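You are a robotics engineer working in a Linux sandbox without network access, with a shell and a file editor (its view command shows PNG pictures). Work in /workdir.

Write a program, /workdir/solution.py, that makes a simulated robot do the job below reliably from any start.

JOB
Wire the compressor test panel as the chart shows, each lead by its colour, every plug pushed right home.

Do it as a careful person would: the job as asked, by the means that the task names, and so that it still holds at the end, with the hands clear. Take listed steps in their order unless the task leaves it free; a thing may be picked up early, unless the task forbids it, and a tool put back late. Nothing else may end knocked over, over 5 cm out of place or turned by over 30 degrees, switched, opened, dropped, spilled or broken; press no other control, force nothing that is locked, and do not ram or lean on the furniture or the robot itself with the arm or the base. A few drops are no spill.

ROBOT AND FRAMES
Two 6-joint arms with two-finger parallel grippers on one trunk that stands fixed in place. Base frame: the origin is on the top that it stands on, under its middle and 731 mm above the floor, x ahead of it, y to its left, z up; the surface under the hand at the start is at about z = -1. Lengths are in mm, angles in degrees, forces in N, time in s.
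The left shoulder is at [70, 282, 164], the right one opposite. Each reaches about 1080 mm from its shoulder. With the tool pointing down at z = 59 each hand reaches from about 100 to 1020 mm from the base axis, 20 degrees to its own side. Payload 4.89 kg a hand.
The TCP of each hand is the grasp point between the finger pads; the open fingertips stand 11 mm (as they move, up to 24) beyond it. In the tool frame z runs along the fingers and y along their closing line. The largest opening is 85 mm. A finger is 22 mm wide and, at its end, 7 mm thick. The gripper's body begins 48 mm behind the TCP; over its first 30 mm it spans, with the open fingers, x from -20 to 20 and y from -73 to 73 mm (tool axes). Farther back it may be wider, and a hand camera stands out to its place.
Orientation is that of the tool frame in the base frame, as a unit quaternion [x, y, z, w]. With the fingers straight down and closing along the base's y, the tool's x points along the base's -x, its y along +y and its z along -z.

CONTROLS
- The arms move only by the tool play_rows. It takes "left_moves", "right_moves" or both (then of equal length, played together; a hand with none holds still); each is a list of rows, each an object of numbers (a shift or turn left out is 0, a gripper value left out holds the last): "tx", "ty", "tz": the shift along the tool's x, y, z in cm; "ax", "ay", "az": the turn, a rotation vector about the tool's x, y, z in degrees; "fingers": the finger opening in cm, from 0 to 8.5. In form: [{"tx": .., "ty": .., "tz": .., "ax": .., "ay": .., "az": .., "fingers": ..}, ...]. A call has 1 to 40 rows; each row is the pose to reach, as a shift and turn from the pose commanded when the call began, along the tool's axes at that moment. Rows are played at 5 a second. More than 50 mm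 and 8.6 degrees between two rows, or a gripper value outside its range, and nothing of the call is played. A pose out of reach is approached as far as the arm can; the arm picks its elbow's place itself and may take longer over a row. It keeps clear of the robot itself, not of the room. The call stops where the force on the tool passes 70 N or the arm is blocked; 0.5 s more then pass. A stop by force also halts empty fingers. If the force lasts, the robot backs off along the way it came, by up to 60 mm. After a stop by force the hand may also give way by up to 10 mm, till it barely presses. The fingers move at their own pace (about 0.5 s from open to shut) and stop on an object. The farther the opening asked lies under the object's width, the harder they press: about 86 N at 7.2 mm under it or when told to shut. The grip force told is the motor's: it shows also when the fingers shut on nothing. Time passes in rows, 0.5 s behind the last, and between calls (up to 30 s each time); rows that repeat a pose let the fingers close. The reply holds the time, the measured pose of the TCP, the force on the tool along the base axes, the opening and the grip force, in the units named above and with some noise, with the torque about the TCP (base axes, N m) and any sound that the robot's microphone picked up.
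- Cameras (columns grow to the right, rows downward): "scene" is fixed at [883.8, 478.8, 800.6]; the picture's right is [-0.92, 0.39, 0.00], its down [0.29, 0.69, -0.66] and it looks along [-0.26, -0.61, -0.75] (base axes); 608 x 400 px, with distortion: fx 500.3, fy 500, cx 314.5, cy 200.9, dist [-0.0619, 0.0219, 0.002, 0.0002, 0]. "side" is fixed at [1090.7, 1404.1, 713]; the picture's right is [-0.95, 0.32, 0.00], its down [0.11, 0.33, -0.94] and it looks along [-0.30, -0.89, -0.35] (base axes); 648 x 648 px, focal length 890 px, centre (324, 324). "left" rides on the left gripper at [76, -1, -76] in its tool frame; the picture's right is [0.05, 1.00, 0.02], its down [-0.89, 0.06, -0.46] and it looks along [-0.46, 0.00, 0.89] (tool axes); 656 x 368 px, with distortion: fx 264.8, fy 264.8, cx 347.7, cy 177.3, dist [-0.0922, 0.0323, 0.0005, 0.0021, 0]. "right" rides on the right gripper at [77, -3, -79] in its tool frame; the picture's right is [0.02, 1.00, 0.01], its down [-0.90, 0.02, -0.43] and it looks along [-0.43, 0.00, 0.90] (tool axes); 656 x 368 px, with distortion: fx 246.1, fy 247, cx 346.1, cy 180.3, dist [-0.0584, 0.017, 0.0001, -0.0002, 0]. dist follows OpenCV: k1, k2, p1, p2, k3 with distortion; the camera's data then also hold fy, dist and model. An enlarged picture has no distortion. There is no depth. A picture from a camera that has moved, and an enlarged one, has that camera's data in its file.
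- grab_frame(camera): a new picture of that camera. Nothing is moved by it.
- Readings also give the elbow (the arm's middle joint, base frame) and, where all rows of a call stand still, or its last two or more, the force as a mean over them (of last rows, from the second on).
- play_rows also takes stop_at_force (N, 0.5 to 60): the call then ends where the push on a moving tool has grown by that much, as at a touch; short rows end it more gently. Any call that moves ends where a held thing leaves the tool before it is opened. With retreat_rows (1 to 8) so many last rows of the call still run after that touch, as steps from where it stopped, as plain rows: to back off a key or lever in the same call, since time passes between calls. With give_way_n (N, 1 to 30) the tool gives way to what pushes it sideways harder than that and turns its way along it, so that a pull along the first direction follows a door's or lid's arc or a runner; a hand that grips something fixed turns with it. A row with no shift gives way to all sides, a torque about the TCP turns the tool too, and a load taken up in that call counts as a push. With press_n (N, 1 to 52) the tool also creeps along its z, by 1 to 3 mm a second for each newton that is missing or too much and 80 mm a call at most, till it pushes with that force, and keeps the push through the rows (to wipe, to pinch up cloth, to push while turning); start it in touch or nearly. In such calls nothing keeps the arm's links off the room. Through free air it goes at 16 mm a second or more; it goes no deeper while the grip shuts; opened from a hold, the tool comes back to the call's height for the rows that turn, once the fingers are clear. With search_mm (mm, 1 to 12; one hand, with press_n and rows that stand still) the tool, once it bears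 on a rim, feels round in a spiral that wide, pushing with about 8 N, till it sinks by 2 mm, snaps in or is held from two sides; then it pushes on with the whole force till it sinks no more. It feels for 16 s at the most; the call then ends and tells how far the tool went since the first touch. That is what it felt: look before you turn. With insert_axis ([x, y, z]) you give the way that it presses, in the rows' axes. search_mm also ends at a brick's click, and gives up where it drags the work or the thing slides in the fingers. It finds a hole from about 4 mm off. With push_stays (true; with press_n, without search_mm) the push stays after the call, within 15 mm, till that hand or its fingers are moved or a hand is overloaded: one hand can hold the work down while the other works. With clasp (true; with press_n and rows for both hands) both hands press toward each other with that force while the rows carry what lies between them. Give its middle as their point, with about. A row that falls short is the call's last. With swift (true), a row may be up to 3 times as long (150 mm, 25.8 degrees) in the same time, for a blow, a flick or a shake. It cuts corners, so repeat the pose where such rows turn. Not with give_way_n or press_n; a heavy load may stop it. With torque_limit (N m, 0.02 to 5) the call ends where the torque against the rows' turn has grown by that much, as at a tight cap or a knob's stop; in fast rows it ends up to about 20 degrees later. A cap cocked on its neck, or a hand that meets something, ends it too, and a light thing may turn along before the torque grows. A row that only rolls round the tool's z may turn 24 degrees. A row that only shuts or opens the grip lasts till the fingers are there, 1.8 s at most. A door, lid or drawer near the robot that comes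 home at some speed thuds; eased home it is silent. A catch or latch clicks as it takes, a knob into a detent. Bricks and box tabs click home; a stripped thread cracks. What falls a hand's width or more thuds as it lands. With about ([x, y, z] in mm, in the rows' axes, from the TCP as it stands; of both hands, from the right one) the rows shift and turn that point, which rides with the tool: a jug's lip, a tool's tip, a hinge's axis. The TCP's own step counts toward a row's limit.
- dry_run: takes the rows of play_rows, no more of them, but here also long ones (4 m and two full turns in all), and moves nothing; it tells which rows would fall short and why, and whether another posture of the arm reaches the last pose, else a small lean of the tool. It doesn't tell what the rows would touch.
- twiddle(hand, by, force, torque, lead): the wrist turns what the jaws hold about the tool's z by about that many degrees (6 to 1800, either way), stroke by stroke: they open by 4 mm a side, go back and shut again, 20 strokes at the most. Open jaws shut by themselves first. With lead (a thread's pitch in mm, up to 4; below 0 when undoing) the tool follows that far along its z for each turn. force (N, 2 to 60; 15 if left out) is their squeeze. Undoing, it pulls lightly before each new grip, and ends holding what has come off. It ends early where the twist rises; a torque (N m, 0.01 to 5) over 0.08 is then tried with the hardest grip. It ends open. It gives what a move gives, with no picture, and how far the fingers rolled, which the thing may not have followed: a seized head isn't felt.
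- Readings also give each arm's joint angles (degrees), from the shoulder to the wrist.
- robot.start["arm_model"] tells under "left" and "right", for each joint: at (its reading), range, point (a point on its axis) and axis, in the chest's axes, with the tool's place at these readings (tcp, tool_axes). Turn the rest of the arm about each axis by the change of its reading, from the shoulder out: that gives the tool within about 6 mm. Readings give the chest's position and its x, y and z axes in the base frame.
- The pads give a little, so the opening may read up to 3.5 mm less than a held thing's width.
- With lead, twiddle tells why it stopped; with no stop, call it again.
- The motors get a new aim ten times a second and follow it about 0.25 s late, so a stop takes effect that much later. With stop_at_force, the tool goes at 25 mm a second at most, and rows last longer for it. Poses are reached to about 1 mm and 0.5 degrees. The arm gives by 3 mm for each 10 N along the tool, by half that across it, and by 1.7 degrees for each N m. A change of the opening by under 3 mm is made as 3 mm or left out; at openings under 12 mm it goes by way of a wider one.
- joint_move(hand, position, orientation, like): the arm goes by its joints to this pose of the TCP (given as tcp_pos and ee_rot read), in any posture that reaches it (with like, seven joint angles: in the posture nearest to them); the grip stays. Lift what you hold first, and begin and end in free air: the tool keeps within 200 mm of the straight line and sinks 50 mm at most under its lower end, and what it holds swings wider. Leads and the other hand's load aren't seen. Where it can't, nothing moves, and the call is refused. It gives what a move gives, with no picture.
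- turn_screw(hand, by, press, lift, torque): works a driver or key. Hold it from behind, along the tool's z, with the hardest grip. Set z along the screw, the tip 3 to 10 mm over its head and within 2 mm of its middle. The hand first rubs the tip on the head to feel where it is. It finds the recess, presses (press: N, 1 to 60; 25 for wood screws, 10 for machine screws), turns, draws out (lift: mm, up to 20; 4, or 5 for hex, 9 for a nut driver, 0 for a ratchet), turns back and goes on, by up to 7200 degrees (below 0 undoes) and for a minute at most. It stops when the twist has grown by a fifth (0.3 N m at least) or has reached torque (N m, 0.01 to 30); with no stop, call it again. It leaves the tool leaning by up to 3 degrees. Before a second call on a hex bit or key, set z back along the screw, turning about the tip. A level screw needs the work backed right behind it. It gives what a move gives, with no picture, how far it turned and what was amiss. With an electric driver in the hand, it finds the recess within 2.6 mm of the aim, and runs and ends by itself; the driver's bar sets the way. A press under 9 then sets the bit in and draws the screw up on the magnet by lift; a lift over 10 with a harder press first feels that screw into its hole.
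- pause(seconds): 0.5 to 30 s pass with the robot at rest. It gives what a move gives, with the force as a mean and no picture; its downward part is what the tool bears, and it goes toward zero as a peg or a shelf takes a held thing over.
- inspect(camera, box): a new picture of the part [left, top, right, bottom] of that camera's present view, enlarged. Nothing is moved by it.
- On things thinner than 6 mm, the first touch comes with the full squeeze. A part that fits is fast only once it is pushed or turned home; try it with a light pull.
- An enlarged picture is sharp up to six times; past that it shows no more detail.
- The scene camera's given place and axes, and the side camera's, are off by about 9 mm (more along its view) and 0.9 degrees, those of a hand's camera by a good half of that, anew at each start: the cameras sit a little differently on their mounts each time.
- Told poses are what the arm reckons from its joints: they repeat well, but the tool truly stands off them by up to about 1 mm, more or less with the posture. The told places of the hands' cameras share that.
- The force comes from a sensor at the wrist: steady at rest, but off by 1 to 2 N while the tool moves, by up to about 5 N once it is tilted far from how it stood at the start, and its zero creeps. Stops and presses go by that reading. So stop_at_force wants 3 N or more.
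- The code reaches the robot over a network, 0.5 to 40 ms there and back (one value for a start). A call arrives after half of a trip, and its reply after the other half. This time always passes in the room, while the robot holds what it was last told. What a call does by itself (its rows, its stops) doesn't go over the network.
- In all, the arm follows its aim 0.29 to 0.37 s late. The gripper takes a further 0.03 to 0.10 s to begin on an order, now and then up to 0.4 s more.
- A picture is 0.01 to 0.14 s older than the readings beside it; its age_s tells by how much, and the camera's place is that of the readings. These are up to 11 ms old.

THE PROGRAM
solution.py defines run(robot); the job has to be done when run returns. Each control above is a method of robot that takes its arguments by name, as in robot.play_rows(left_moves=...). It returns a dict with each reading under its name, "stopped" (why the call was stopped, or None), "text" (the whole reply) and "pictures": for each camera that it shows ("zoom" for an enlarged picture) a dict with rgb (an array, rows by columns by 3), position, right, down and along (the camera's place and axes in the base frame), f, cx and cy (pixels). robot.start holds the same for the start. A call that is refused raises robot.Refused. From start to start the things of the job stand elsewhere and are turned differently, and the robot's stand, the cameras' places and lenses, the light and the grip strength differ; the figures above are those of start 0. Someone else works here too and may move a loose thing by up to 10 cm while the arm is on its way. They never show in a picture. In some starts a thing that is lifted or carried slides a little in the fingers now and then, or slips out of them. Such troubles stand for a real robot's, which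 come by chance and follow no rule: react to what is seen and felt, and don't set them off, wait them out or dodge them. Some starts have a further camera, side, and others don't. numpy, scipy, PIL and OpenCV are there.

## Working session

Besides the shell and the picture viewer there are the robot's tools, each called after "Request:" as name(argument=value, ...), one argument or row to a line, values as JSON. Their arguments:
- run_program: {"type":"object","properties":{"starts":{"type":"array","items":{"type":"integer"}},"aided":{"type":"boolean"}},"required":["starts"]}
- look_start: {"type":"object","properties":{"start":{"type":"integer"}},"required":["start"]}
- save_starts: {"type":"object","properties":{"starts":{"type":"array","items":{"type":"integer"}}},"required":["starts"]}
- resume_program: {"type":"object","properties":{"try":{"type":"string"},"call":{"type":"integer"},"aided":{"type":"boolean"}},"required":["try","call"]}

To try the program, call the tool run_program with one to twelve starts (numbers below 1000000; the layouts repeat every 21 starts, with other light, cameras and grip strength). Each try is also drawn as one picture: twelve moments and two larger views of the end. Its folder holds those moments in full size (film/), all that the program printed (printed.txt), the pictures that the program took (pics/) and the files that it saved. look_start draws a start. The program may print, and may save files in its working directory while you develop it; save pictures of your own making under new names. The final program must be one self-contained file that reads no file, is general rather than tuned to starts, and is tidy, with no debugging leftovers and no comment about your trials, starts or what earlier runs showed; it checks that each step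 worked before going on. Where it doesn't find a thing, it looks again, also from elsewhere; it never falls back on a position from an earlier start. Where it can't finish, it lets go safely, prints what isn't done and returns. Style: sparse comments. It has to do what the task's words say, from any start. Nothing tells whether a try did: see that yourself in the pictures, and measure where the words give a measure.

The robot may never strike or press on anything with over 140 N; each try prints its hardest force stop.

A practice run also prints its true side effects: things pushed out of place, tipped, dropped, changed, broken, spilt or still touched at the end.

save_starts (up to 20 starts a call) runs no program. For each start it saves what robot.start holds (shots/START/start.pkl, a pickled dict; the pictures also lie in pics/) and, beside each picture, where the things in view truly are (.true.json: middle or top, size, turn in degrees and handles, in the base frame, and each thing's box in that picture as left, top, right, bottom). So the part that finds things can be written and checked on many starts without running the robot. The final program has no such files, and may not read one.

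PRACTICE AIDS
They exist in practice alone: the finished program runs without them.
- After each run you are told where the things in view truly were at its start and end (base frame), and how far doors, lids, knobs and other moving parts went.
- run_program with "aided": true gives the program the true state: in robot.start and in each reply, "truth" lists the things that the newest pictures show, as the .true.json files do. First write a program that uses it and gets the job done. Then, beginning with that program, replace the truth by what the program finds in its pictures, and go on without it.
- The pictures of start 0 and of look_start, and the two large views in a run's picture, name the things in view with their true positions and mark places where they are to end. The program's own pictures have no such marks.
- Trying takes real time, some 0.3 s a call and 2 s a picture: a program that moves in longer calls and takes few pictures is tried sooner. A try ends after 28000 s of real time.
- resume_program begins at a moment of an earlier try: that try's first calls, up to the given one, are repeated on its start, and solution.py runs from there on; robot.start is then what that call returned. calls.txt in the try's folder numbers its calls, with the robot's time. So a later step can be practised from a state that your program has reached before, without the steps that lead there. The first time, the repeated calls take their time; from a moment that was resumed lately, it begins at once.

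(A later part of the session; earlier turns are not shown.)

```bash
cd /workdir && ls -la . src dev runs && wc -l src/*.py dev/*.py
```

```text
.:
total 76
drwxr-xr-x  9 agent agent  4096 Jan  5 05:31 .
drwxr-xr-x 22 root  root   4096 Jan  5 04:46 ..
drwxr-xr-x  2 agent agent  4096 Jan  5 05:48 dev
drwxr-xr-x  2 agent agent  4096 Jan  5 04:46 pics
drwxr-xr-x  7 agent agent  4096 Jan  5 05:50 runs
drwxr-xr-x 42 agent agent  4096 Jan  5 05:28 shots
-rw-r--r--  1 agent agent 36182 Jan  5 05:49 solution.py
drwxr-xr-x  2 agent agent  4096 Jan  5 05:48 src
drwxr-xr-x  3 agent agent  4096 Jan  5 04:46 start0
drwxr-xr-x  2 agent agent  4096 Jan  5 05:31 tmp

dev:
total 52
drwxr-xr-x 2 agent agent 4096 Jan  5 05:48 .
drwxr-xr-x 9 agent agent 4096 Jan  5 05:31 ..
-rw-r--r-- 1 agent agent 2931 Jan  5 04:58 base0.py
-rw-r--r-- 1 agent agent 2092 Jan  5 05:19 chart0.py
-rw-r--r-- 1 agent agent 1503 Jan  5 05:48 fake.py
-rw-r--r-- 1 agent agent  237 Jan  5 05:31 lib.py
-rw-r--r-- 1 agent agent 2721 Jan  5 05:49 main_survey.py
-rw-r--r-- 1 agent agent  859 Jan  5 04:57 mont.py
-rw-r--r-- 1 agent agent 2702 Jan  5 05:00 survey.py
-rw-r--r-- 1 agent agent 1003 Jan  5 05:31 t_board.py
-rw-r--r-- 1 agent agent  720 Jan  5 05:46 t_plugs.py
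-rw-r--r-- 1 agent agent  910 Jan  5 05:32 t_reach.py
-rw-r--r-- 1 agent agent 3123 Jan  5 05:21 words0.py

runs:
total 28
drwxr-xr-x 7 agent agent 4096 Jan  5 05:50 .
drwxr-xr-x 9 agent agent 4096 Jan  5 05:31 ..
drwxr-xr-x 4 agent agent 4096 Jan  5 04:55 002_start0
drwxr-xr-x 4 agent agent 4096 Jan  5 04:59 003_start0
drwxr-xr-x 4 agent agent 4096 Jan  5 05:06 004_start0
drwxr-xr-x 4 agent agent 4096 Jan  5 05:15 005_start0
drwxr-xr-x 4 agent agent 4096 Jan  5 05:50 007_start12

src:
total 56
drwxr-xr-x 2 agent agent  4096 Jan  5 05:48 .
drwxr-xr-x 9 agent agent  4096 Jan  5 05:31 ..
-rw-r--r-- 1 agent agent  4291 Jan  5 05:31 10_core.py
-rw-r--r-- 1 agent agent  9123 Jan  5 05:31 20_marks.py
-rw-r--r-- 1 agent agent  4291 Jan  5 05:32 30_arm.py
-rw-r--r-- 1 agent agent 10553 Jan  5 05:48 40_rig.py
-rw-r--r-- 1 agent agent  5203 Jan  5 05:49 60_setup.py
  130 src/10_core.py
  187 src/20_marks.py
   85 src/30_arm.py
  203 src/40_rig.py
  111 src/60_setup.py
   54 dev/base0.py
   30 dev/chart0.py
   27 dev/fake.py
    5 dev/lib.py
   39 dev/main_survey.py
   16 dev/mont.py
   46 dev/survey.py
   18 dev/t_board.py
   13 dev/t_plugs.py
   14 dev/t_reach.py
   38 dev/words0.py
 1016 total
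```

```bash
cd /workdir && cat src/10_core.py src/20_marks.py
```

```text
"""Wire the compressor test panel as its chart shows.

One hand holds the loose panel down while the other pushes each plug home.
Lengths are in mm and angles in degrees. Drawings of the panel and the plugs
are in their own units; the scale is measured.
"""
import itertools

import cv2
import numpy as np
from scipy.optimize import least_squares, linear_sum_assignment
from scipy.spatial.transform import Rotation

HANDS = ("left", "right")
OTHER = {"left": "right", "right": "left"}
SIDE = {"left": 1, "right": -1}
COLOURS = ("black", "red", "yellow", "blue", "white")
UP = np.array([0.0, 0.0, 1.0])
DOWN = np.diag([-1.0, 1.0, -1.0])
FINGERTIP = 24.0


class Failed(Exception):
    pass


# ---------------------------------------------------------------- geometry

def rot(axis, angle):
    return Rotation.from_euler(axis, angle, degrees=True).as_matrix()


def turn(vector):
    return Rotation.from_rotvec(vector, degrees=True).as_matrix()


def rotvec(matrix):
    return Rotation.from_matrix(matrix).as_rotvec(degrees=True)


def norm(v):
    return np.linalg.norm(v, axis=-1)


def unit(v):
    return v / np.maximum(norm(v), 1e-9)[..., None]


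def wrap(angle):
    return (angle + 180) % 360 - 180


def blur(image, sigma):
    return cv2.GaussianBlur(image, (0, 0), sigma)


class Frame:
    """Place, heading and scale of a thing that stands level."""

    def __init__(self, origin, yaw, scale=1.0):
        self.origin = np.array(origin, float)
        self.yaw, self.scale = float(yaw), float(scale)
        c, s = np.cos(np.radians(yaw)), np.sin(np.radians(yaw))
        self.axes = np.array([[c, -s, 0], [s, c, 0], [0, 0, 1]])

    def at(self, mm):
        return self.origin + np.asarray(mm, float) @ self.axes.T

    def drawn(self, units):
        return self.at(np.asarray(units, float) * self.scale)

    def local(self, points):
        return (points - self.origin) @ self.axes

    def vector(self):
        return np.r_[self.origin, self.yaw, self.scale]

    @staticmethod
    def of(vector):
        return Frame(vector[:3], vector[3], vector[4])


class Picture:
    """A picture and its camera; fix is the mount's error, refined in place."""

    def __init__(self, data, camera, fix):
        self.camera, self.fix = camera, fix
        self.rgb = np.asarray(data["rgb"]).astype(np.float32)
        self.told_eye = np.array(data["position"], float)
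        axes = np.stack([data["right"], data["down"], data["along"]], 1)
        self.told_axes = Rotation.from_matrix(axes).as_matrix()
        self.focal = np.array([data["f"], data.get("fy", data["f"])])
        self.centre = np.array([data["cx"], data["cy"]])
        self.dist = data.get("dist")
        self.size = np.array(self.rgb.shape[1::-1])
        self.usable = np.ones(self.rgb.shape[:2], np.uint8)

    def pose(self, fix=None):
        fix = self.fix if fix is None else fix
        return (self.told_eye + self.told_axes @ fix[:3],
                self.told_axes @ cv2.Rodrigues(np.radians(fix[3:]))[0])

    def lens(self, q):
        depth = np.maximum(q[..., 2], 1.0)
        x, y = q[..., 0] / depth, q[..., 1] / depth
        if self.dist is not None:
            k1, k2, p1, p2 = (float(k) for k in self.dist[:4])
            x, y = np.clip(x, -3, 3), np.clip(y, -3, 3)
            r = x * x + y * y
            gain = 1 + k1 * r + k2 * r * r
            x, y = (x * gain + 2 * p1 * x * y + p2 * (r + 2 * x * x),
                    y * gain + 2 * p2 * x * y + p1 * (r + 2 * y * y))
        return np.stack([x, y], -1) * self.focal + self.centre

    def project(self, points, fix=None):
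        eye, axes = self.pose(fix)
        return self.lens((points - eye) @ axes)

    def sample(self, points, image=None):
        """Values at a grid of points, and where they are in view."""
        where = self.project(points).astype(np.float32)
        values = cv2.remap(self.rgb if image is None else image, where, None,
                           cv2.INTER_LINEAR, borderMode=cv2.BORDER_REPLICATE)
        return values, cv2.remap(self.usable, where, None, cv2.INTER_NEAREST) > 0


def grid(centre, across, down, columns, rows):
    u = np.arange(columns) - (columns - 1) / 2
    v = np.arange(rows) - (rows - 1) / 2
    return centre + u[None, :, None] * across + v[:, None, None] * down


# ------------------------------------------------- the panel and the chart
# Panel frame: origin amid the sockets, x out of their face, y along the row.
# Chart frame: origin amid its top edge, x toward the reader.

TERMINALS = ("C", "R", "S", "T1", "T2A", "T2B", "HERM", "COM", "FAN", "M")
BLOCKS = ("COMPRESSOR", "CONTACTOR", "CAPACITOR", "FAN")
SOCKET_Y = np.array([-150, -122, -94, -50, -22, 6, 50, 78, 106, 150.0])
BLOCK_Y, BLOCK_HALF = np.array([-122, -22, 78, 150.0]), np.array([41, 41, 41, 13.0])
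PANEL_TOP, PANEL_FOOT = 26.0, -34.0
CHART_DOWN = np.array([np.sin(np.radians(28)), 0, -np.cos(np.radians(28))])
CHART_HALF, CHART_LENGTH, CHART_PITCH = 210.0, 300.0, 1.175
ACROSS, OUT = np.array([0.0, 1.0, 0.0]), np.array([1.0, 0.0, 0.0])
LETTER_WIDTHS = {"I": 28, "F": 61, "L": 61, "T": 61, "E": 67, "P": 67, "S": 67,
                 "G": 78, "O": 78, "M": 83, "W": 94, "1": 56, "2": 56}


def lettering(text):
    cells = []
    for letter in text:
        sheet = np.zeros((160, 160), np.uint8)
        cv2.putText(sheet, letter, (20, 120), cv2.FONT_HERSHEY_SIMPLEX, 2.7, 255, 12,
                    cv2.LINE_AA)
        x, y, w, h = cv2.boundingRect(sheet)
        gap = 1 if letter in "ATW" else 5
        size = (LETTER_WIDTHS.get(letter, 72) - 2 * gap, 70)
        glyph = cv2.resize(sheet[y:y + h, x:x + w], size, interpolation=cv2.INTER_AREA)
        cells.append(np.pad(glyph, ((0, 0), (gap, gap))))
    return np.hstack(cells).astype(np.float32) / 255


def socket_ring():
    r = np.hypot(*np.mgrid[-45:46, -45:46]) / 10
    return np.exp(-((r - 3.1) / 0.3) ** 2).astype(np.float32)


def detail(image, sigma):
    """Fine structure of a grey image, with its contrast evened out."""
    image = blur(image, sigma)
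    band = image - blur(image, 2.5 * sigma)
    return band / np.sqrt(blur(band * band, 5 * sigma) + 4.0)


class Mark:
    """Something printed on a flat face."""

    def __init__(self, ink, centre, down, width, height, step=None):
        self.ink, self.centre, self.down = ink, np.array(centre, float), down
        self.size = np.array([width, height])
        self.step = step or height / 24
        self.shape = np.ceil(self.size / self.step).astype(int) + 6
        self.template = detail(self.paint(self.centre, self.step, self.shape), 1.2)

    def paint(self, centre, step, shape):
        zoom = self.size / step / self.ink.shape[::-1]
        offset = np.array([ACROSS, self.down]) @ (self.centre - centre) / step
        shift = offset + (np.array(shape) - 1) / 2 - zoom * (np.array(self.ink.shape[::-1]) - 1) / 2
        return 150 * cv2.warpAffine(blur(self.ink, 0.4 / zoom[1]),
                                    np.c_[np.diag(zoom), shift], tuple(shape))

    def find(self, picture, frame, reach):
        """Pixel of the mark within reach of where the frame puts it, or None."""
        centre, step = frame.drawn(self.centre), self.step * frame.scale
        across, down = frame.axes @ ACROSS, frame.axes @ self.down
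        sight = picture.pose()[0] - centre
        facing = unit(sight) @ np.cross(down, across)
        pixel = picture.project(centre)
        if (facing < 0.35 or norm(sight) / picture.focal[0] > 3.5 * step
                or np.any(np.abs(pixel - picture.size / 2) > picture.size * 0.6)):
            return None
        slack = int(reach / step) + 2
        patch, seen = picture.sample(
            grid(centre, across * step, down * step, *(self.shape + 2 * slack)))
        match = cv2.matchTemplate(detail(patch.min(2), 1.2) * seen, self.template,
                                  cv2.TM_CCOEFF_NORMED)
        _, best, _, (u, v) = cv2.minMaxLoc(match)
        if (best < 0.55 or min(u, v) == 0 or max(u, v) == 2 * slack
                or not seen[v:v + self.shape[1], u:u + self.shape[0]].all()):
            return None
        du, dv = ((a - c) / (2 * (a + c - 2 * b) - 1e-9)
                  for a, b, c in (match[v, u - 1:u + 2], match[v - 1:v + 2, u]))
        return picture.project(centre + step * (across * (u + du - slack) + down * (v + dv - slack)))


def panel_labels():
    names = zip(BLOCKS, BLOCK_Y, itertools.repeat(-25.0),
                (69, 69, 69.3, 20.8), (7.8, 9.1, 9.7, 10.1))
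    terminals = zip(TERMINALS, (-148, -122, -96, -48.4, -22, 4, 52, 78, 104, 150),
                    itertools.repeat(-12.0),
                    (10.4, 10.2, 9.3, 13.7, 21.7, 21.6, 20.7, 21.6, 21.4, 9.5),
                    (10.6, 10.8, 10.4, 10.8, 9.2, 9.1, 5.8, 7.6, 8.7, 10.9))
    return [Mark(lettering(text) * (1 if y < -80 else -1), (x, y, PANEL_TOP), OUT, w, h)
            for text, y, x, w, h in (*names, *terminals)]


def chart_labels():
    title = zip(("TEST", "PANEL", "WIRING"), (-149.7, -45.2, 79.6), itertools.repeat(20.2),
                (84.6, 108.4, 121.8), itertools.repeat(23.3))
    names = zip(BLOCKS, BLOCK_Y * CHART_PITCH, itertools.repeat(59.6),
                (93.5, 93, 92.5, 28.5), (9.5, 10.9, 11.8, 9.9))
    terminals = zip(TERMINALS, SOCKET_Y * CHART_PITCH, itertools.repeat(87.8),
                    (19.9, 19.5, 17.4, 25.6, 30, 28.9, 29, 29.3, 28.7, 21.4),
                    (18.2, 18.5, 18, 18.3, 11.3, 11, 7.2, 9.3, 10.2, 18.4))
    return [Mark(-lettering(text), ACROSS * y + CHART_DOWN * v, CHART_DOWN, w, h)
            for text, y, v, w, h in (*title, *names, *terminals)]


PANEL_LABELS, CHART_LABELS = panel_labels(), chart_labels()
SOCKETS = [Mark(socket_ring(), (0, y, 0), -UP, 9.1, 9.1, 0.16) for y in SOCKET_Y]


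def find_board(pictures):
    """Rough frame of the panel, from the green board in front of it."""
    step, cells = 6.0, 200
    total, weight = np.zeros((2, cells, cells), np.float32)
    middle = np.array([500.0, 0.0, 8.0])
    for picture in pictures:
        rgb, seen = picture.sample(grid(middle, ACROSS * step, OUT * step, cells, cells))
        log = np.log(rgb + 12)
        green = log[..., 1] - 0.65 * log[..., 0] - 0.35 * log[..., 2]
        if seen.any():
            total += np.clip(green - np.median(green[seen]), 0, 0.2) * seen * 5
            weight += seen
    green = total / np.maximum(weight, 1)
    best = (0.0, None)
    for yaw in range(-60, 76, 3):
        spin = cv2.getRotationMatrix2D(((cells - 1) / 2,) * 2, -yaw, 1)
        level = cv2.warpAffine(green, spin, (cells, cells))
        inner, outer = (cv2.boxFilter(level, -1, size, normalize=False) for size in ((77, 39), (93, 55)))
        _, score, _, (u, v) = cv2.minMaxLoc((2 * inner - outer) / (77 * 39))
        if score > best[0]:
            offset = (np.array([v, u]) - (cells - 1) / 2) * step
            best = (score, Frame(Frame(middle, yaw).at([offset[0] - 125, offset[1], 40]), yaw, 1.17))
    return best[1] if best[0] > 0.2 else None


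def sweep(picture, marks, guesses, step, reach):
    """The guess under which the marks match best, shifted to that match."""
    down = marks[0].down
    flat = np.array([[ACROSS @ m.centre, down @ m.centre] for m in marks])
    half = np.array([m.size / 2 for m in marks])
    low, high = (flat - half).min(0), (flat + half).max(0)
    centre = marks[0].centre + ((low + high) / 2 - flat[0]) @ np.array([ACROSS, down])
    shape = ((high - low) / step).astype(int) + 4
    template = detail(sum(m.paint(centre, step, shape) for m in marks), 1.0)
    slack = (np.array(reach) / step).astype(int)
    grey = picture.rgb.mean(2)
    best = (-1.0, None)
    for frame in guesses:
        axes = np.array([ACROSS, down]) @ frame.axes.T * step * frame.scale
        patch, seen = picture.sample(grid(frame.drawn(centre), *axes, *(shape + 2 * slack)), grey)
        match = cv2.matchTemplate(detail(patch, 1.0) * seen, template, cv2.TM_CCORR)
        _, score, _, where = cv2.minMaxLoc(match / np.sum(template ** 2))
        if score > best[0]:
            best = (score, Frame(frame.origin + (where - slack) @ axes, frame.yaw, frame.scale))
    return best


def sightings(picture, marks, frame, reach):
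    found = [(m.centre, m.find(picture, frame, reach)) for m in marks]
    found = [pair for pair in found if pair[1] is not None]
    return (picture, np.reshape([p for p, _ in found], (-1, 3)),
            np.reshape([q for _, q in found], (-1, 2)))


def misses(sighting, frame, fix=None):
    """How far, in mm, the marks were seen from where the frame puts them."""
    picture, marks, pixels = sighting
    points = frame.drawn(marks)
    size = norm(points - picture.told_eye)[:, None] / picture.focal[0]
    return ((picture.project(points, fix) - pixels) * size).ravel()


def fit_frame(pictures, marks, frame, doubt, reaches):
    """Frame refined from the marks, and the number of them that agree with it."""
    prior, agreeing = frame.vector(), 0
    for reach in reaches:
        seen = [sightings(picture, marks, frame, reach) for picture in pictures]

        def residuals(v):
            return np.concatenate([misses(s, Frame.of(v)) / 0.4 for s in seen] + [(v - prior) / doubt])

        fit = least_squares(residuals, frame.vector(), loss="soft_l1", x_scale=[1, 1, 1, 0.5, 0.01])
        frame = Frame.of(fit.x)
        agreeing = int(np.sum(norm(fit.fun[:-5].reshape(-1, 2)) < 4))
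    return frame, agreeing
```

```bash
cd /workdir && cat src/30_arm.py src/40_rig.py
```

```text
# ------------------------------------------------------------ arm geometry
# A pose is (x, y, z, yaw, lean about base x, lean about base y).

HAND_BALLS = np.array([
    (0, 0, 8, 17), (0, 0, -22, 30), (0, 36, -60, 32), (0, -36, -60, 32),
    (80, 0, -80, 26), (48, 0, -104, 16), (-50, 0, -108, 32), (0, 0, -105, 44),
    (0, 0, -150, 44), (0, 0, -195, 44), (0, 0, -240, 46), (0, 0, -265, 46)], float)


def make_pose(position, yaw, lean=(0.0, 0.0)):
    return np.r_[position, yaw, lean[0], lean[1]].astype(float)


def tool_axes(poses):
    zero = np.zeros_like(poses[..., 0])
    lean = turn(np.stack([poses[..., 4], poses[..., 5], zero], -1))
    return lean @ turn(np.stack([zero, zero, poses[..., 3]], -1)) @ DOWN


def pose_of(position, axes):
    pivot = np.cross(-UP, axes[:, 2])
    lean = unit(pivot) * np.degrees(np.arctan2(norm(pivot), -axes[2, 2]))
    spin = turn(-lean) @ axes @ DOWN
    return make_pose(position, np.degrees(np.arctan2(spin[1, 0], spin[0, 0])), lean)


class Arm:
    """Where the links are for given tool poses, elbow up and wrist forward."""

    def __init__(self, hand, start):
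        model = start["arm_model"][hand]
        points = np.array(model["point"], float)
        self.side = SIDE[hand]
        inward = -self.side * np.array(model["axis"][1])
        offsets = (points - points[0]) @ inward
        flat = points - offsets[:, None] * inward
        self.base = points[0] + start["chest position"]
        self.shoulder_in, self.forearm_in, self.wrist_in = offsets[[1, 3, 5]]
        self.upper, self.fore = norm(flat[3] - flat[1]), norm(flat[4] - flat[3])
        self.link, self.tool = np.abs(np.array(model["axis"][5:7]) @ (model["tcp"] - points[5]))

    def posture(self, poses):
        """Ball centres and radii, whether each pose is in reach, and the wrist's roll."""
        axes = tool_axes(poses)
        pointing = axes[:, :, 2]
        wrist = poses[:, :3] - self.tool * pointing
        out = wrist - self.base
        radius = np.maximum(norm(out[:, :2]), self.wrist_in + 1)
        heading = np.arctan2(out[:, 1], out[:, 0]) + self.side * np.arcsin(self.wrist_in / radius)
        ahead = np.stack([np.cos(heading), np.sin(heading), 0 * heading], 1)
        leftward = np.cross(UP, ahead)
        inward = -self.side * leftward
        hinge = np.cross(pointing, leftward)
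        second = wrist - self.link * unit(hinge)
        first = second - (self.wrist_in - self.forearm_in) * inward
        run, rise = np.sum((first - self.base) * ahead, 1), first[:, 2] - self.base[2]
        span = np.hypot(run, rise)
        bend = (self.upper ** 2 + span ** 2 - self.fore ** 2) / (2 * self.upper * span)
        raised = np.arctan2(rise, run) + np.arccos(np.clip(bend, -1, 1))
        upper = self.upper * (np.cos(raised)[:, None] * ahead + np.sin(raised)[:, None] * UP)
        shoulder = self.base + self.shoulder_in * inward
        elbow = self.base + upper + self.forearm_in * inward
        links = [(shoulder, shoulder + upper, 13, 56), (shoulder, shoulder + 15 * inward, 2, 68),
                 (elbow, shoulder + upper + 15 * inward, 4, 68), (elbow, first, 10, 46),
                 (first - 15 * inward, second, 4, 48), (second - 15 * unit(hinge), wrist, 3, 46)]
        balls = [a[:, None] + np.linspace(0, 1, n)[:, None] * (b - a)[:, None] for a, b, n, _ in links]
        balls.append(poses[:, None, :3] + np.einsum("nij,kj->nki", axes, HAND_BALLS[:, :3]))
        radii = np.concatenate([np.full(n, r) for *_, n, r in links] + [HAND_BALLS[:, 3]])
        sideways = axes[:, :, 1]
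        roll = np.degrees(np.arctan2(-np.sum(sideways * hinge, 1), np.sum(sideways * leftward, 1)))
        reachable = ((span > 170) & (span < self.upper + self.fore - 22) & (norm(hinge) > 0.5)
                     & (radius > self.wrist_in + 90) & (raised < np.radians(140)))
        return np.concatenate(balls, 1), radii, reachable, roll


def box_distance(points, low, high):
    return norm(np.maximum(np.maximum(np.subtract(low, points), points - np.array(high)), 0))


def chart_distance(points, chart):
    sheet = chart.local(points) @ np.stack([CHART_DOWN, ACROSS, np.cross(CHART_DOWN, ACROSS)], 1)
    size = np.array([CHART_LENGTH, CHART_HALF, 0]) * chart.scale
    return box_distance(sheet, (0, -size[1], -4), size)


# ----------------------------------------------------------------- motion

def stepped(start, waypoints, stride=45.0, spin=7.5):
    """Poses from start through the waypoints, no more than a row apart."""
    poses = [np.empty((0, 6))]
    for a, b in zip([start, *waypoints], waypoints):
        change = b - a
        count = max(1, int(np.ceil(max(norm(change[:3]) / stride, norm(change[3:]) / spin))))
        while True:
            leg = a + np.linspace(0, 1, count + 1)[:, None] * change
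            axes = tool_axes(leg)
            if norm(rotvec(axes[1:] @ axes[:-1].transpose(0, 2, 1))).max() < 8.3:
                break
            count += 1
        poses.append(leg[1:])
    return np.concatenate(poses)


def padded(poses, before, total):
    return np.pad(poses, ((before, total - before - len(poses)), (0, 0)), mode="edge")


class Rig:
    """The robot, its cameras and the things that its arms must keep off."""

    def __init__(self, robot):
        self.robot, self.state = robot, robot.start
        self.arms = {hand: Arm(hand, robot.start) for hand in HANDS}
        self.fix = {camera: np.zeros(6) for camera in robot.start["pictures"]}
        self.first = {camera: Picture(data, camera, self.fix[camera])
                      for camera, data in robot.start["pictures"].items()}
        self.fixed_cameras = [camera for camera in self.first if camera not in HANDS]
        self.aim = {hand: self.measured(hand) for hand in HANDS}
        self.mount = {}
        for hand in HANDS:
            axes, picture = tool_axes(self.aim[hand]), self.first[hand]
            self.mount[hand] = ((picture.told_eye - self.aim[hand][:3]) @ axes, axes.T @ picture.told_axes)
        self.panel = self.chart = None
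        self.sounds = []

    def unwound(self, hand, poses):
        """The poses with their yaw counted the way the wrist can turn."""
        result = np.array(poses, float).reshape(-1, 6)
        roll = self.arms[hand].posture(result)[3]
        result[:, 3] = roll + wrap(result[:, 3] - roll)
        return result.reshape(np.shape(poses))

    def measured(self, hand):
        axes = Rotation.from_quat(self.state[hand + "_ee_rot"]).as_matrix()
        return self.unwound(hand, pose_of(self.state[hand + "_tcp_pos"], axes))

    def force(self, hand):
        return np.array(self.state[hand + "_ft_force"], float)

    def opening(self, hand):
        return self.state[hand + "_gripper_width"]

    def room(self, hand, poses):
        """Clearance of the arm from chart, panel and table; below 0 out of reach."""
        balls, radii, reachable, roll = self.arms[hand].posture(np.atleast_2d(poses))
        gap = chart_distance(balls, self.chart) - radii
        local, s = self.panel.local(balls), self.panel.scale
        near = np.minimum(box_distance(local, np.array([-66, -165, -60]) * s, (0, 165 * s, PANEL_TOP * s)),
                          local[..., 2] - PANEL_FOOT * s) - radii + 20
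        near[:, -len(HAND_BALLS):2 - len(HAND_BALLS)] = np.inf
        return np.where(reachable & (np.abs(roll) < 170), np.minimum(gap, near).min(1), -500.0)

    def apart(self, hand, poses, other_poses):
        """Clearance between the arms, pose by pose."""
        a, ra = self.arms[hand].posture(np.atleast_2d(poses))[:2]
        b, rb = self.arms[OTHER[hand]].posture(np.atleast_2d(other_poses))[:2]
        squared = (np.sum(a * a, 2)[:, :, None] + np.sum(b * b, 2)[:, None]
                   - 2 * a @ b.transpose(0, 2, 1))
        return (np.sqrt(np.maximum(squared, 0)) - ra[:, None] - rb).min((1, 2))

    def choose(self, hand, poses, costs, others=(), least=10.0):
        """Index and cost of the cheapest pose that leaves room, or (None, inf)."""
        poses = np.array(poses)
        gap = self.room(hand, poses)
        for other in others:
            left = gap > least
            if left.any():
                gap[left] = np.minimum(gap[left], self.apart(hand, poses[left], other) - 8)
        total = np.where(gap > least, costs + np.maximum(40 - gap, 0) ** 2 / 10, np.inf)
        best = int(np.argmin(total))
        return (best if np.isfinite(total[best]) else None), total[best]

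    def play(self, rows, fingers=None, **options):
        """Play one pose a row for each hand; returns why it stopped, or None."""
        count = max(len(poses) for poses in rows.values())
        rows = {hand: padded(np.array(poses), 0, count) for hand, poses in rows.items()}
        swing = max(norm(poses[:, 3:] - self.aim[hand][3:]).max() for hand, poses in rows.items())
        chunk = 40 if swing < 150 else 20
        for first in range(0, count, chunk):
            moves = {}
            for hand, poses in rows.items():
                part, axes = poses[first:first + chunk], tool_axes(self.aim[hand])
                values = np.c_[(part[:, :3] - self.aim[hand][:3]) @ axes / 10,
                               rotvec(axes.T @ tool_axes(part))]
                grip = {"fingers": float(fingers[hand]) / 10} if hand in (fingers or {}) else {}
                moves[hand + "_moves"] = [dict(zip(("tx", "ty", "tz", "ax", "ay", "az"), row), **grip)
                                          for row in values.round(4).tolist()]
            self.state = self.robot.play_rows(**moves, **options)
            self.sounds += [line for line in self.state["text"].splitlines() if line.startswith("heard")]
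            stopped = self.state["stopped"]
            for hand, poses in rows.items():
                self.track(hand, poses[first:first + chunk][-1], stopped or "press_n" in options)
            if stopped:
                return stopped
        return None

    def track(self, hand, asked, cut_short):
        measured = self.measured(hand)
        off = measured - asked
        strayed = norm(self.force(hand)) < 3.5 and (norm(off[:3]) > 1.5 or norm(off[3:]) > 0.9)
        self.aim[hand] = measured if cut_short or strayed else asked

    def move(self, hand, *waypoints, fingers=None, stride=45.0, rest=0, **options):
        """Move one hand straight through the waypoints."""
        poses = stepped(self.aim[hand], self.unwound(hand, waypoints), stride)
        return self.play({hand: padded(poses, 0, len(poses) + rest)},
                         None if fingers is None else {hand: fingers}, **options)

    def detour(self, hand, waypoints):
        """Rows through the waypoints, bent round whatever is in the way."""
        poses = [self.aim[hand][None]]
        for goal in self.unwound(hand, waypoints):
            here = poses[-1][-1]
            enough = min(15.0, self.room(hand, [here, goal]).min() - 3)
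            best = (-np.inf, None)
            for dx, dz in ((0, 0), (0, 60), (50, 30), (-50, 60), (0, 130), (100, 80), (-100, 130)):
                via = [(here + goal) / 2 + [dx, 0, dz, 0, 0, 0]] if dz else []
                leg = stepped(here, [*via, goal])
                gap = self.room(hand, leg).min()
                if gap > best[0]:
                    best = (gap, leg)
                if gap >= enough:
                    break
            if best[0] < min(3.0, enough):
                raise Failed(f"no free way for the {hand} arm")
            poses.append(best[1])
        return np.concatenate(poses)

    def travel(self, ways, fingers=None, rest=1, **options):
        """Move one or both hands through free air, timed so that they keep apart."""
        left, right = (self.detour(hand, ways[hand]) if hand in ways else self.aim[hand][None]
                       for hand in HANDS)
        enough = min(20.0, self.apart("left", left[[0, -1]], right[[0, -1]]).min() - 5)
        for delay in sorted(range(1 - len(left), len(right)), key=abs):
            total = max(len(left) + max(delay, 0), len(right) + max(-delay, 0)) + rest
            rows = {"left": padded(left, max(delay, 0), total)[1:],
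                    "right": padded(right, max(-delay, 0), total)[1:]}
            if self.apart("left", rows["left"], rows["right"]).min() >= enough:
                return self.play({hand: rows[hand] for hand in ways}, fingers, **options)
        raise Failed("the arms are in each other's way")

    def camera_pose(self, hand, eye, target, yaw):
        """Tool pose that puts the hand's camera at eye, with target above the fingers."""
        offset, mount = self.mount[hand]
        level = rot("z", yaw) @ DOWN
        sight = level @ mount @ unit(np.array([0, -0.15, 1.0]))
        axes = Rotation.align_vectors([unit(target - eye)], [sight])[0].as_matrix() @ level
        return pose_of(eye - axes @ offset, axes)

    def shoot(self, camera, points=None):
        """A new picture, enlarged to the points if they are given and in view."""
        box = None if points is None else self.box_round(camera, np.array(points))
        if box is None:
            data = self.robot.grab_frame(camera=camera)["pictures"][camera]
        else:
            data = self.robot.inspect(camera=camera, box=box)["pictures"]["zoom"]
        picture = Picture(data, camera, self.fix[camera])
        if camera in HANDS:
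            self.mask_fingers(picture)
        return picture

    def box_round(self, camera, points):
        lens = self.first[camera]
        eye, axes = lens.told_eye, lens.told_axes
        if camera in HANDS:
            pose = self.measured(camera)
            offset, mount = self.mount[camera]
            axes = tool_axes(pose) @ mount
            eye = pose[:3] + tool_axes(pose) @ offset + axes @ self.fix[camera][:3]
        pixels = np.clip(lens.lens((points - eye) @ axes), 0, lens.size)
        low, high = pixels.min(0), pixels.max(0)
        if np.any(high - low < 4):
            return None
        half = lens.size * np.clip(np.max((high - low) / lens.size), 1 / 6, 1) / 2
        middle = np.clip((low + high) / 2, half, lens.size - half)
        return [int(v) for v in (*(middle - half), *(middle + half))]

    def mask_fingers(self, picture):
        pose, inner = self.measured(picture.camera), self.opening(picture.camera) / 2 - 4
        tip = FINGERTIP + 4 - 13 * (self.opening(picture.camera) / 85) ** 3
        for side in (-1, 1):
            for outline in ([(inner, tip), (inner + 24, tip), (inner + 24, -20), (inner, -20)],
                            [(inner - 5, -8), (inner + 30, -8), (85, -50), (0, -50)]):
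                corners = np.array([(x, side * y, z) for x in (-17, 17) for y, z in outline])
                pixels = picture.project(pose[:3] + corners @ tool_axes(pose).T)
                cv2.fillConvexPoly(picture.usable, cv2.convexHull(pixels.astype(np.int32)), 0)
```

```bash
cd /workdir && cat src/60_setup.py dev/main_survey.py dev/lib.py dev/fake.py dev/mont.py
```

```text
# ------------------------------------------------------- getting bearings

PANEL_DOUBT = np.array([30, 30, 15, 10, 0.1])
CHART_DOUBT = np.array([40, 40, 10, 10, 0.015])
INKS = np.array([(0.3, 0.3, 0.33), (1.0, 0.38, 0.38), (1.05, 1.02, 0.6),
                 (0.38, 0.6, 1.1), (1.03, 1.03, 1.13)])


def chart_corners(chart):
    return chart.drawn([ACROSS * y + CHART_DOWN * v for y in (-220, 220) for v in (-5, 150)])


def panel_corners(panel, low, high):
    return panel.drawn([(x, y, z) for x, z in ((-40, PANEL_TOP), (5, -12)) for y in (low, high)])


def locate_chart(pictures, panel):
    guesses = [Frame(panel.at([x, 0, 215]), panel.yaw + yaw)
               for x in range(-420, -140, 25) for yaw in range(-24, 25, 6)]
    _, chart = max((sweep(p, CHART_LABELS, guesses, 2.5, (220, 35)) for p in pictures),
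                   key=lambda match: match[0])
    fits = [fit_frame([p], CHART_LABELS, chart, CHART_DOUBT, (22, 8)) for p in pictures]
    chart, agreeing = max(fits, key=lambda fit: fit[1])
    return chart if agreeing >= 6 else None


def locate_panel(pictures, guess, scales):
    guesses = [Frame(guess.origin, guess.yaw + yaw, scale)
               for yaw in np.arange(-15, 15.1, 1.5) for scale in scales]
    score, panel = max((sweep(p, PANEL_LABELS, guesses, 1.3, (110, 100)) for p in pictures),
                       key=lambda match: match[0])
    return panel if score > 0.25 else None


def read_chart(pictures, chart):
    """The colour of the wire that leaves each terminal, or None if unsure."""
    samples = [[] for _ in TERMINALS]
    for picture in pictures:
        frame, agreeing = fit_frame([picture], CHART_LABELS, chart, CHART_DOUBT, (22, 6))
        if agreeing < 6:
            continue
        for label, inks in zip(CHART_LABELS[-len(TERMINALS):], samples):
            below = frame.drawn(label.centre + CHART_DOWN * 47)
            strip, seen = picture.sample(grid(below, frame.axes @ ACROSS, frame.axes @ CHART_DOWN, 31, 15))
            if seen.all() and label.find(picture, frame, 3) is not None:
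                profile = np.median(strip, 0)
                paper = np.median(np.r_[profile[:7], profile[-7:]], 0)
                inks.append(profile[14:17].mean(0) / (paper + 1))
    if not all(samples):
        return None
    distance = norm(np.array([np.median(inks, 0) for inks in samples])[:, None] - INKS)
    nearest = distance.argmin(1)
    if np.any(np.bincount(nearest, minlength=len(COLOURS)) != 2):
        return None
    return [COLOURS[k] for k in nearest]


def calibrate(rig, pictures):
    """Fit the panel's frame and both camera mounts to pictures from several sides."""
    prior = np.r_[rig.panel.vector(), np.zeros(12)]
    doubt = np.r_[PANEL_DOUBT, np.tile([4, 4, 4, 0.5, 0.5, 0.5], 2)]
    part = {"left": slice(5, 11), "right": slice(11, 17)}
    for marks, reach in ((PANEL_LABELS, 14), (PANEL_LABELS + SOCKETS, 5)):
        seen = [sightings(picture, marks, rig.panel, reach) for picture in pictures]

        def residuals(v):
            frame = Frame.of(v[:5])
            return np.concatenate([misses(s, frame, v[part[s[0].camera]]) / 0.4 for s in seen]
                                  + [(v - prior) / doubt])

        start = np.r_[rig.panel.vector(), rig.fix["left"], rig.fix["right"]]
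        fit = least_squares(residuals, start, loss="soft_l1", x_scale=doubt)
        rig.panel = Frame.of(fit.x[:5])
        for hand in HANDS:
            rig.fix[hand][:] = fit.x[part[hand]]
    agrees = norm(fit.fun[:-len(prior)].reshape(-1, 2)) < 4
    marks = np.concatenate([s[1] for s in seen])[agrees]
    return len(np.unique(marks[marks[:, 2] == 0, 1])) >= 6 and agrees.mean() > 0.7


def take_posts(rig, posts, fingers=None):
    """Bring both cameras near (eye, target, yaw), given in the panel's frame for the left one."""
    chosen = {}
    shifts = np.array(list(itertools.product((0, -40, -80, -130, 50), (0, -40, 40, 90, -90),
                                             (0, 50, 100), (0, 25, -25))))
    for hand in ("right", "left"):
        mirror = np.array([1, SIDE[hand], 1])
        eye, target, yaw = posts
        poses = [rig.camera_pose(hand, rig.panel.at((eye + shift[:3]) * mirror),
                                 rig.panel.at((target + shift[1] * ACROSS / 2) * mirror),
                                 rig.panel.yaw + SIDE[hand] * (yaw + shift[3])) for shift in shifts]
        best, _ = rig.choose(hand, poses, norm(shifts * [0.3, 0.3, 0.3, 2]), chosen.values(), 22)
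        if best is None:
            raise Failed(f"no place to look from for the {hand} hand")
        chosen[hand] = poses[best]
    rig.travel({hand: [pose] for hand, pose in chosen.items()}, fingers, rest=2)


def draw_back(rig):
    """Lift both hands toward their shoulders, which tips the arms away from the work."""
    rows = {}
    for hand in HANDS:
        pose = rig.aim[hand]
        out = pose[:2] - rig.arms[hand].base[:2]
        rise = max(380 - pose[2], 50)
        back = unit(out) * np.clip(norm(out) - 420, 0, 150)
        rows[hand] = stepped(pose, [pose + np.r_[-back * 0.4, rise * 0.8, 0, 0, 0],
                                    pose + np.r_[-back, rise, 0, 0, 0]])
    rig.play(rows)

import pickle, time
def pk(p): return dict(vars(p), rgb=cv2.imencode('.png', p.rgb.astype(np.uint8))[1], usable=cv2.imencode('.png', p.usable)[1])
def run(robot):
    rig = Rig(robot); t0 = time.time(); out = open('log.txt', 'w'); D = {}
    def log(*a): print(rig.state['time'], round(time.time() - t0), *a, file=out, flush=True)
    np.set_printoptions(suppress=True, precision=2, linewidth=200)
    rig.panel = find_board([rig.first['scene']]); log(rig.panel.vector())
    guess = Frame(rig.panel.at([-270, 0, 215]), rig.panel.yaw, 1.5)
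    cp = [rig.shoot('scene', chart_corners(guess))]
    rig.chart = locate_chart(cp, rig.panel)
    log('chart', rig.chart and rig.chart.vector())
    if rig.chart is None:
        draw_back(rig); cp.append(rig.shoot('scene', chart_corners(guess))); rig.chart = locate_chart(cp[-1:], rig.panel)
        log('chart2', rig.chart and rig.chart.vector())
    found = rig.chart is not None
    if not found: rig.chart = Frame(guess.origin, guess.yaw, 1.1)
    top = ((50, 110, 290), (60, 60, -35), 0)
    take_posts(rig, top, {h: 0 for h in HANDS}); log(rig.state['stopped'], rig.aim)
    wide = [rig.shoot(h) for h in HANDS]
    rig.panel = locate_panel(wide, rig.panel, np.arange(1.0, 1.36, 0.02)); log(rig.panel.vector())
    cal = []
    def zooms():
        for h in HANDS:
            for lo, hi in ((15, 175), (-100, 40)):
                cal.append(rig.shoot(h, panel_corners(rig.panel, SIDE[h] * lo, SIDE[h] * hi)))
    zooms()
    sur = [rig.shoot(h, rig.panel.at([(x, SIDE[h] * y, -35) for x in (-5, 190) for y in ys])) for h in HANDS for ys in ((-40, 310), (-280, 60))]
    cp.append(rig.shoot('scene', chart_corners(rig.chart if found else guess)))
    if not found:
        rig.chart = locate_chart(cp[-1:], rig.panel) or rig.chart; log('chart', rig.chart.vector())
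    take_posts(rig, ((70, 260, 190), (-10, 90, 20), -65)); log(rig.state['stopped'], rig.aim); zooms()
    take_posts(rig, ((170, 170, 170), (-20, 80, 20), -155), {h: 85 for h in HANDS}); log(rig.state['stopped'], rig.aim); zooms()
    cp += [rig.shoot(h, chart_corners(rig.chart if found else guess)) for h in HANDS]
    t = time.process_time(); ok = calibrate(rig, cal); log('cal', ok, rig.panel.vector(), rig.fix, time.process_time() - t)
    ch = locate_chart(cp[-2:], rig.panel); log('chart', ch and ch.vector())
    wires = read_chart(cp, ch or rig.chart); log(wires)
    pickle.dump(dict(wide=[pk(p) for p in wide], cal=[pk(p) for p in cal], sur=[pk(p) for p in sur], cp=[pk(p) for p in cp], panel=rig.panel.vector(), chart=(ch or rig.chart).vector(), fix=rig.fix), open('d.pkl', 'wb'))
    print(ok, wires == ['black', 'red', 'yellow', 'black', 'red', 'blue', 'yellow', 'blue', 'white', 'white'])
import glob,pickle,json,sys,time,os
sys.path.insert(0,'/workdir/dev')
from mont import mont
for _f in sorted(glob.glob('/workdir/src/[1-8]*.py')): exec(compile(open(_f).read(),_f,'exec'))
np.set_printoptions(suppress=True,linewidth=200)
from lib import *
L=pickle.load(open('/workdir/tmp/layouts.pkl','rb'))
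class Fake:
    class Refused(Exception): pass
    def __init__(s,i):
        s.start=pickle.load(open(f'/workdir/shots/{i}/start.pkl','rb')); s.st=dict(s.start); s.t=0
    def play_rows(s,**k):
        st=dict(s.st)
        for h in HANDS:
            if h+'_moves' in k:
                r=k[h+'_moves'][-1]; R=Rotation.from_quat(st[h+'_ee_rot']).as_matrix(); n=len(k[h+'_moves'])
                st[h+'_tcp_pos']=st[h+'_tcp_pos']+R@[r['tx'],r['ty'],r['tz']]*10
                st[h+'_ee_rot']=Rotation.from_matrix(R@turn([r['ax'],r['ay'],r['az']])).as_quat()
        s.t+=n*.2+.7; s.st=st; return st
def rig_for(i):
    k=i if L[i][2]>L[i+21][2] else i+21
    r=Rig(Fake(k)); r.panel,r.chart=Frame.of(L[k][0]),Frame.of(L[k][1]); return r
if __name__=='__main__':
  for i in range(20):
    rig=rig_for(i); o=[]; t=time.time()
    rows = {h: stepped(rig.aim[h], [rig.aim[h] + [0, 0, max(400 - rig.aim[h][2], 0), 0, 0, 0]]) for h in HANDS}
    o.append([int(rig.room(h,rows[h]).min()) for h in HANDS]); rig.play(rows)
    try:
      for p in (((50, 110, 290), (60, 60, -35), 0),((70, 260, 190), (-10, 90, 20), -65),((170, 170, 170), (-20, 80, 20), -155),((50, 110, 290), (60, 60, -35), 0)):
        take_posts(rig,p); o.append([int(rig.room(h,rig.aim[h])[0]) for h in HANDS]+[int(rig.apart('left',rig.aim['left'],rig.aim['right'])[0])])
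    except Failed as e: o.append(e)
    print(i,*o,round(rig.robot.t,1),round(time.time()-t,1))
import sys, cv2, numpy as np
def mont(ims, cols, out, scale=1.0, labels=None):
    h=max(i.shape[0] for i in ims); w=max(i.shape[1] for i in ims)
    rows=-(-len(ims)//cols)
    M=np.zeros((rows*h,cols*w,3),np.uint8)
    for k,i in enumerate(ims):
        if i.ndim==2: i=cv2.cvtColor(i,cv2.COLOR_GRAY2BGR)
        r,c=divmod(k,cols); M[r*h:r*h+i.shape[0],c*w:c*w+i.shape[1]]=i
    if scale!=1: M=cv2.resize(M,None,fx=scale,fy=scale,interpolation=cv2.INTER_AREA if scale<1 else cv2.INTER_CUBIC)
    if labels:
        for k,l in enumerate(labels):
            r,c=divmod(k,cols); cv2.putText(M,str(l),(int(c*w*scale)+3,int(r*h*scale)+13),0,0.45,(0,255,255),1)
    cv2.imwrite(out,M)
if __name__=='__main__':
    fs=sys.argv[3:]
    mont([cv2.imread(f) for f in fs],int(sys.argv[1]),'/workdir/tmp/m.png',float(sys.argv[2]),[f.split('/')[-1][:-4] for f in fs])
```

```bash
cd /workdir && ls runs/007_start12 runs/007_start12/film runs/007_start12/pics | head -100; cat runs/007_start12/log.txt; cat runs/007_start12/calls.txt | head -50
```

```text
runs/007_start12:
calls.txt
d.pkl
film
film.png
log.txt
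pics
printed.txt
solution.py

runs/007_start12/film:
00_0s.png
01_0s.png
02_8s.png
03_8s.png
04_8s.png
05_8s.png
06_15s.png
07_15s.png
08_15s.png
09_15s.png
10_15s.png
11_15s.png

runs/007_start12/pics:
000_left.json
000_left.png
000_right.json
000_right.png
000_scene.json
000_scene.png
000_side.json
000_side.png
001_zoom.json
001_zoom.png
003_left.json
003_left.png
004_right.json
004_right.png
005_zoom.json
005_zoom.png
007_zoom.json
007_zoom.png
008_zoom.json
008_zoom.png
009_zoom.json
009_zoom.png
010_zoom.json
010_zoom.png
011_zoom.json
011_zoom.png
012_zoom.json
012_zoom.png
013_zoom.json
013_zoom.png
014_zoom.json
014_zoom.png
016_zoom.json
016_zoom.png
017_zoom.json
017_zoom.png
018_zoom.json
018_zoom.png
019_zoom.json
019_zoom.png
022_zoom.json
022_zoom.png
023_zoom.json
023_zoom.png
024_zoom.json
024_zoom.png
025_zoom.json
025_zoom.png
026_zoom.json
026_zoom.png
027_zoom.json
027_zoom.png
0.0 0 [ 438.99 -159.5    48.     -6.      1.17]
0.0 1 chart [179.01 -88.36 277.8  -10.05   1.  ]
2.6 4 None {'left': array([552.99, -76.49, 242.59,  -8.49,  -7.9 ,  15.25]), 'right': array([ 481.75, -255.09,  260.11,   -2.74,   11.36,   -0.17])}
2.6 10 [ 443.5  -173.38   48.     -6.      1.14]
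11.2 24 None {'left': array([521.11, -24.41, 199.19, -81.84, -24.63,  30.04]), 'right': array([ 444.22, -246.31,  229.7 ,   63.97,   16.6 ,    7.66])}
14.7 30 None {'left': array([ 526.35,  -58.14,  203.04, -162.06,  -11.72,   36.67]), 'right': array([ 431.63, -258.16,  216.64,  149.7 ,    9.42,   13.74])}
14.7 33 cal True [ 445.08 -177.22   43.51   -6.04    1.14] {'scene': array([0., 0., 0., 0., 0., 0.]), 'right': array([-5.55,  1.07,  3.66,  0.1 ,  0.22, -0.18]), 'left': array([ 1.26, -0.12,  2.44,  0.14,  0.32, -0.48]), 'side': array([0., 0., 0., 0., 0., 0.])} 0.4071712060000001
14.7 33 chart [178.85 -81.51 257.29 -13.23   1.  ]
14.7 34 None
1 0.1 s inspect
2 2.6 s play_rows
3 2.7 s grab_frame
4 2.7 s grab_frame
5 7.7 s inspect
6 7.7 s inspect
7 7.7 s inspect
8 7.7 s inspect
9 7.7 s inspect
10 7.8 s inspect
11 7.8 s inspect
12 7.8 s inspect
13 7.8 s inspect
14 11.2 s play_rows
15 11.2 s inspect
16 11.2 s inspect
17 11.2 s inspect
18 11.2 s inspect
19 14.7 s play_rows
20 14.8 s inspect
21 14.8 s inspect
22 14.8 s inspect
23 14.8 s inspect
24 14.8 s inspect
25 14.9 s inspect
```

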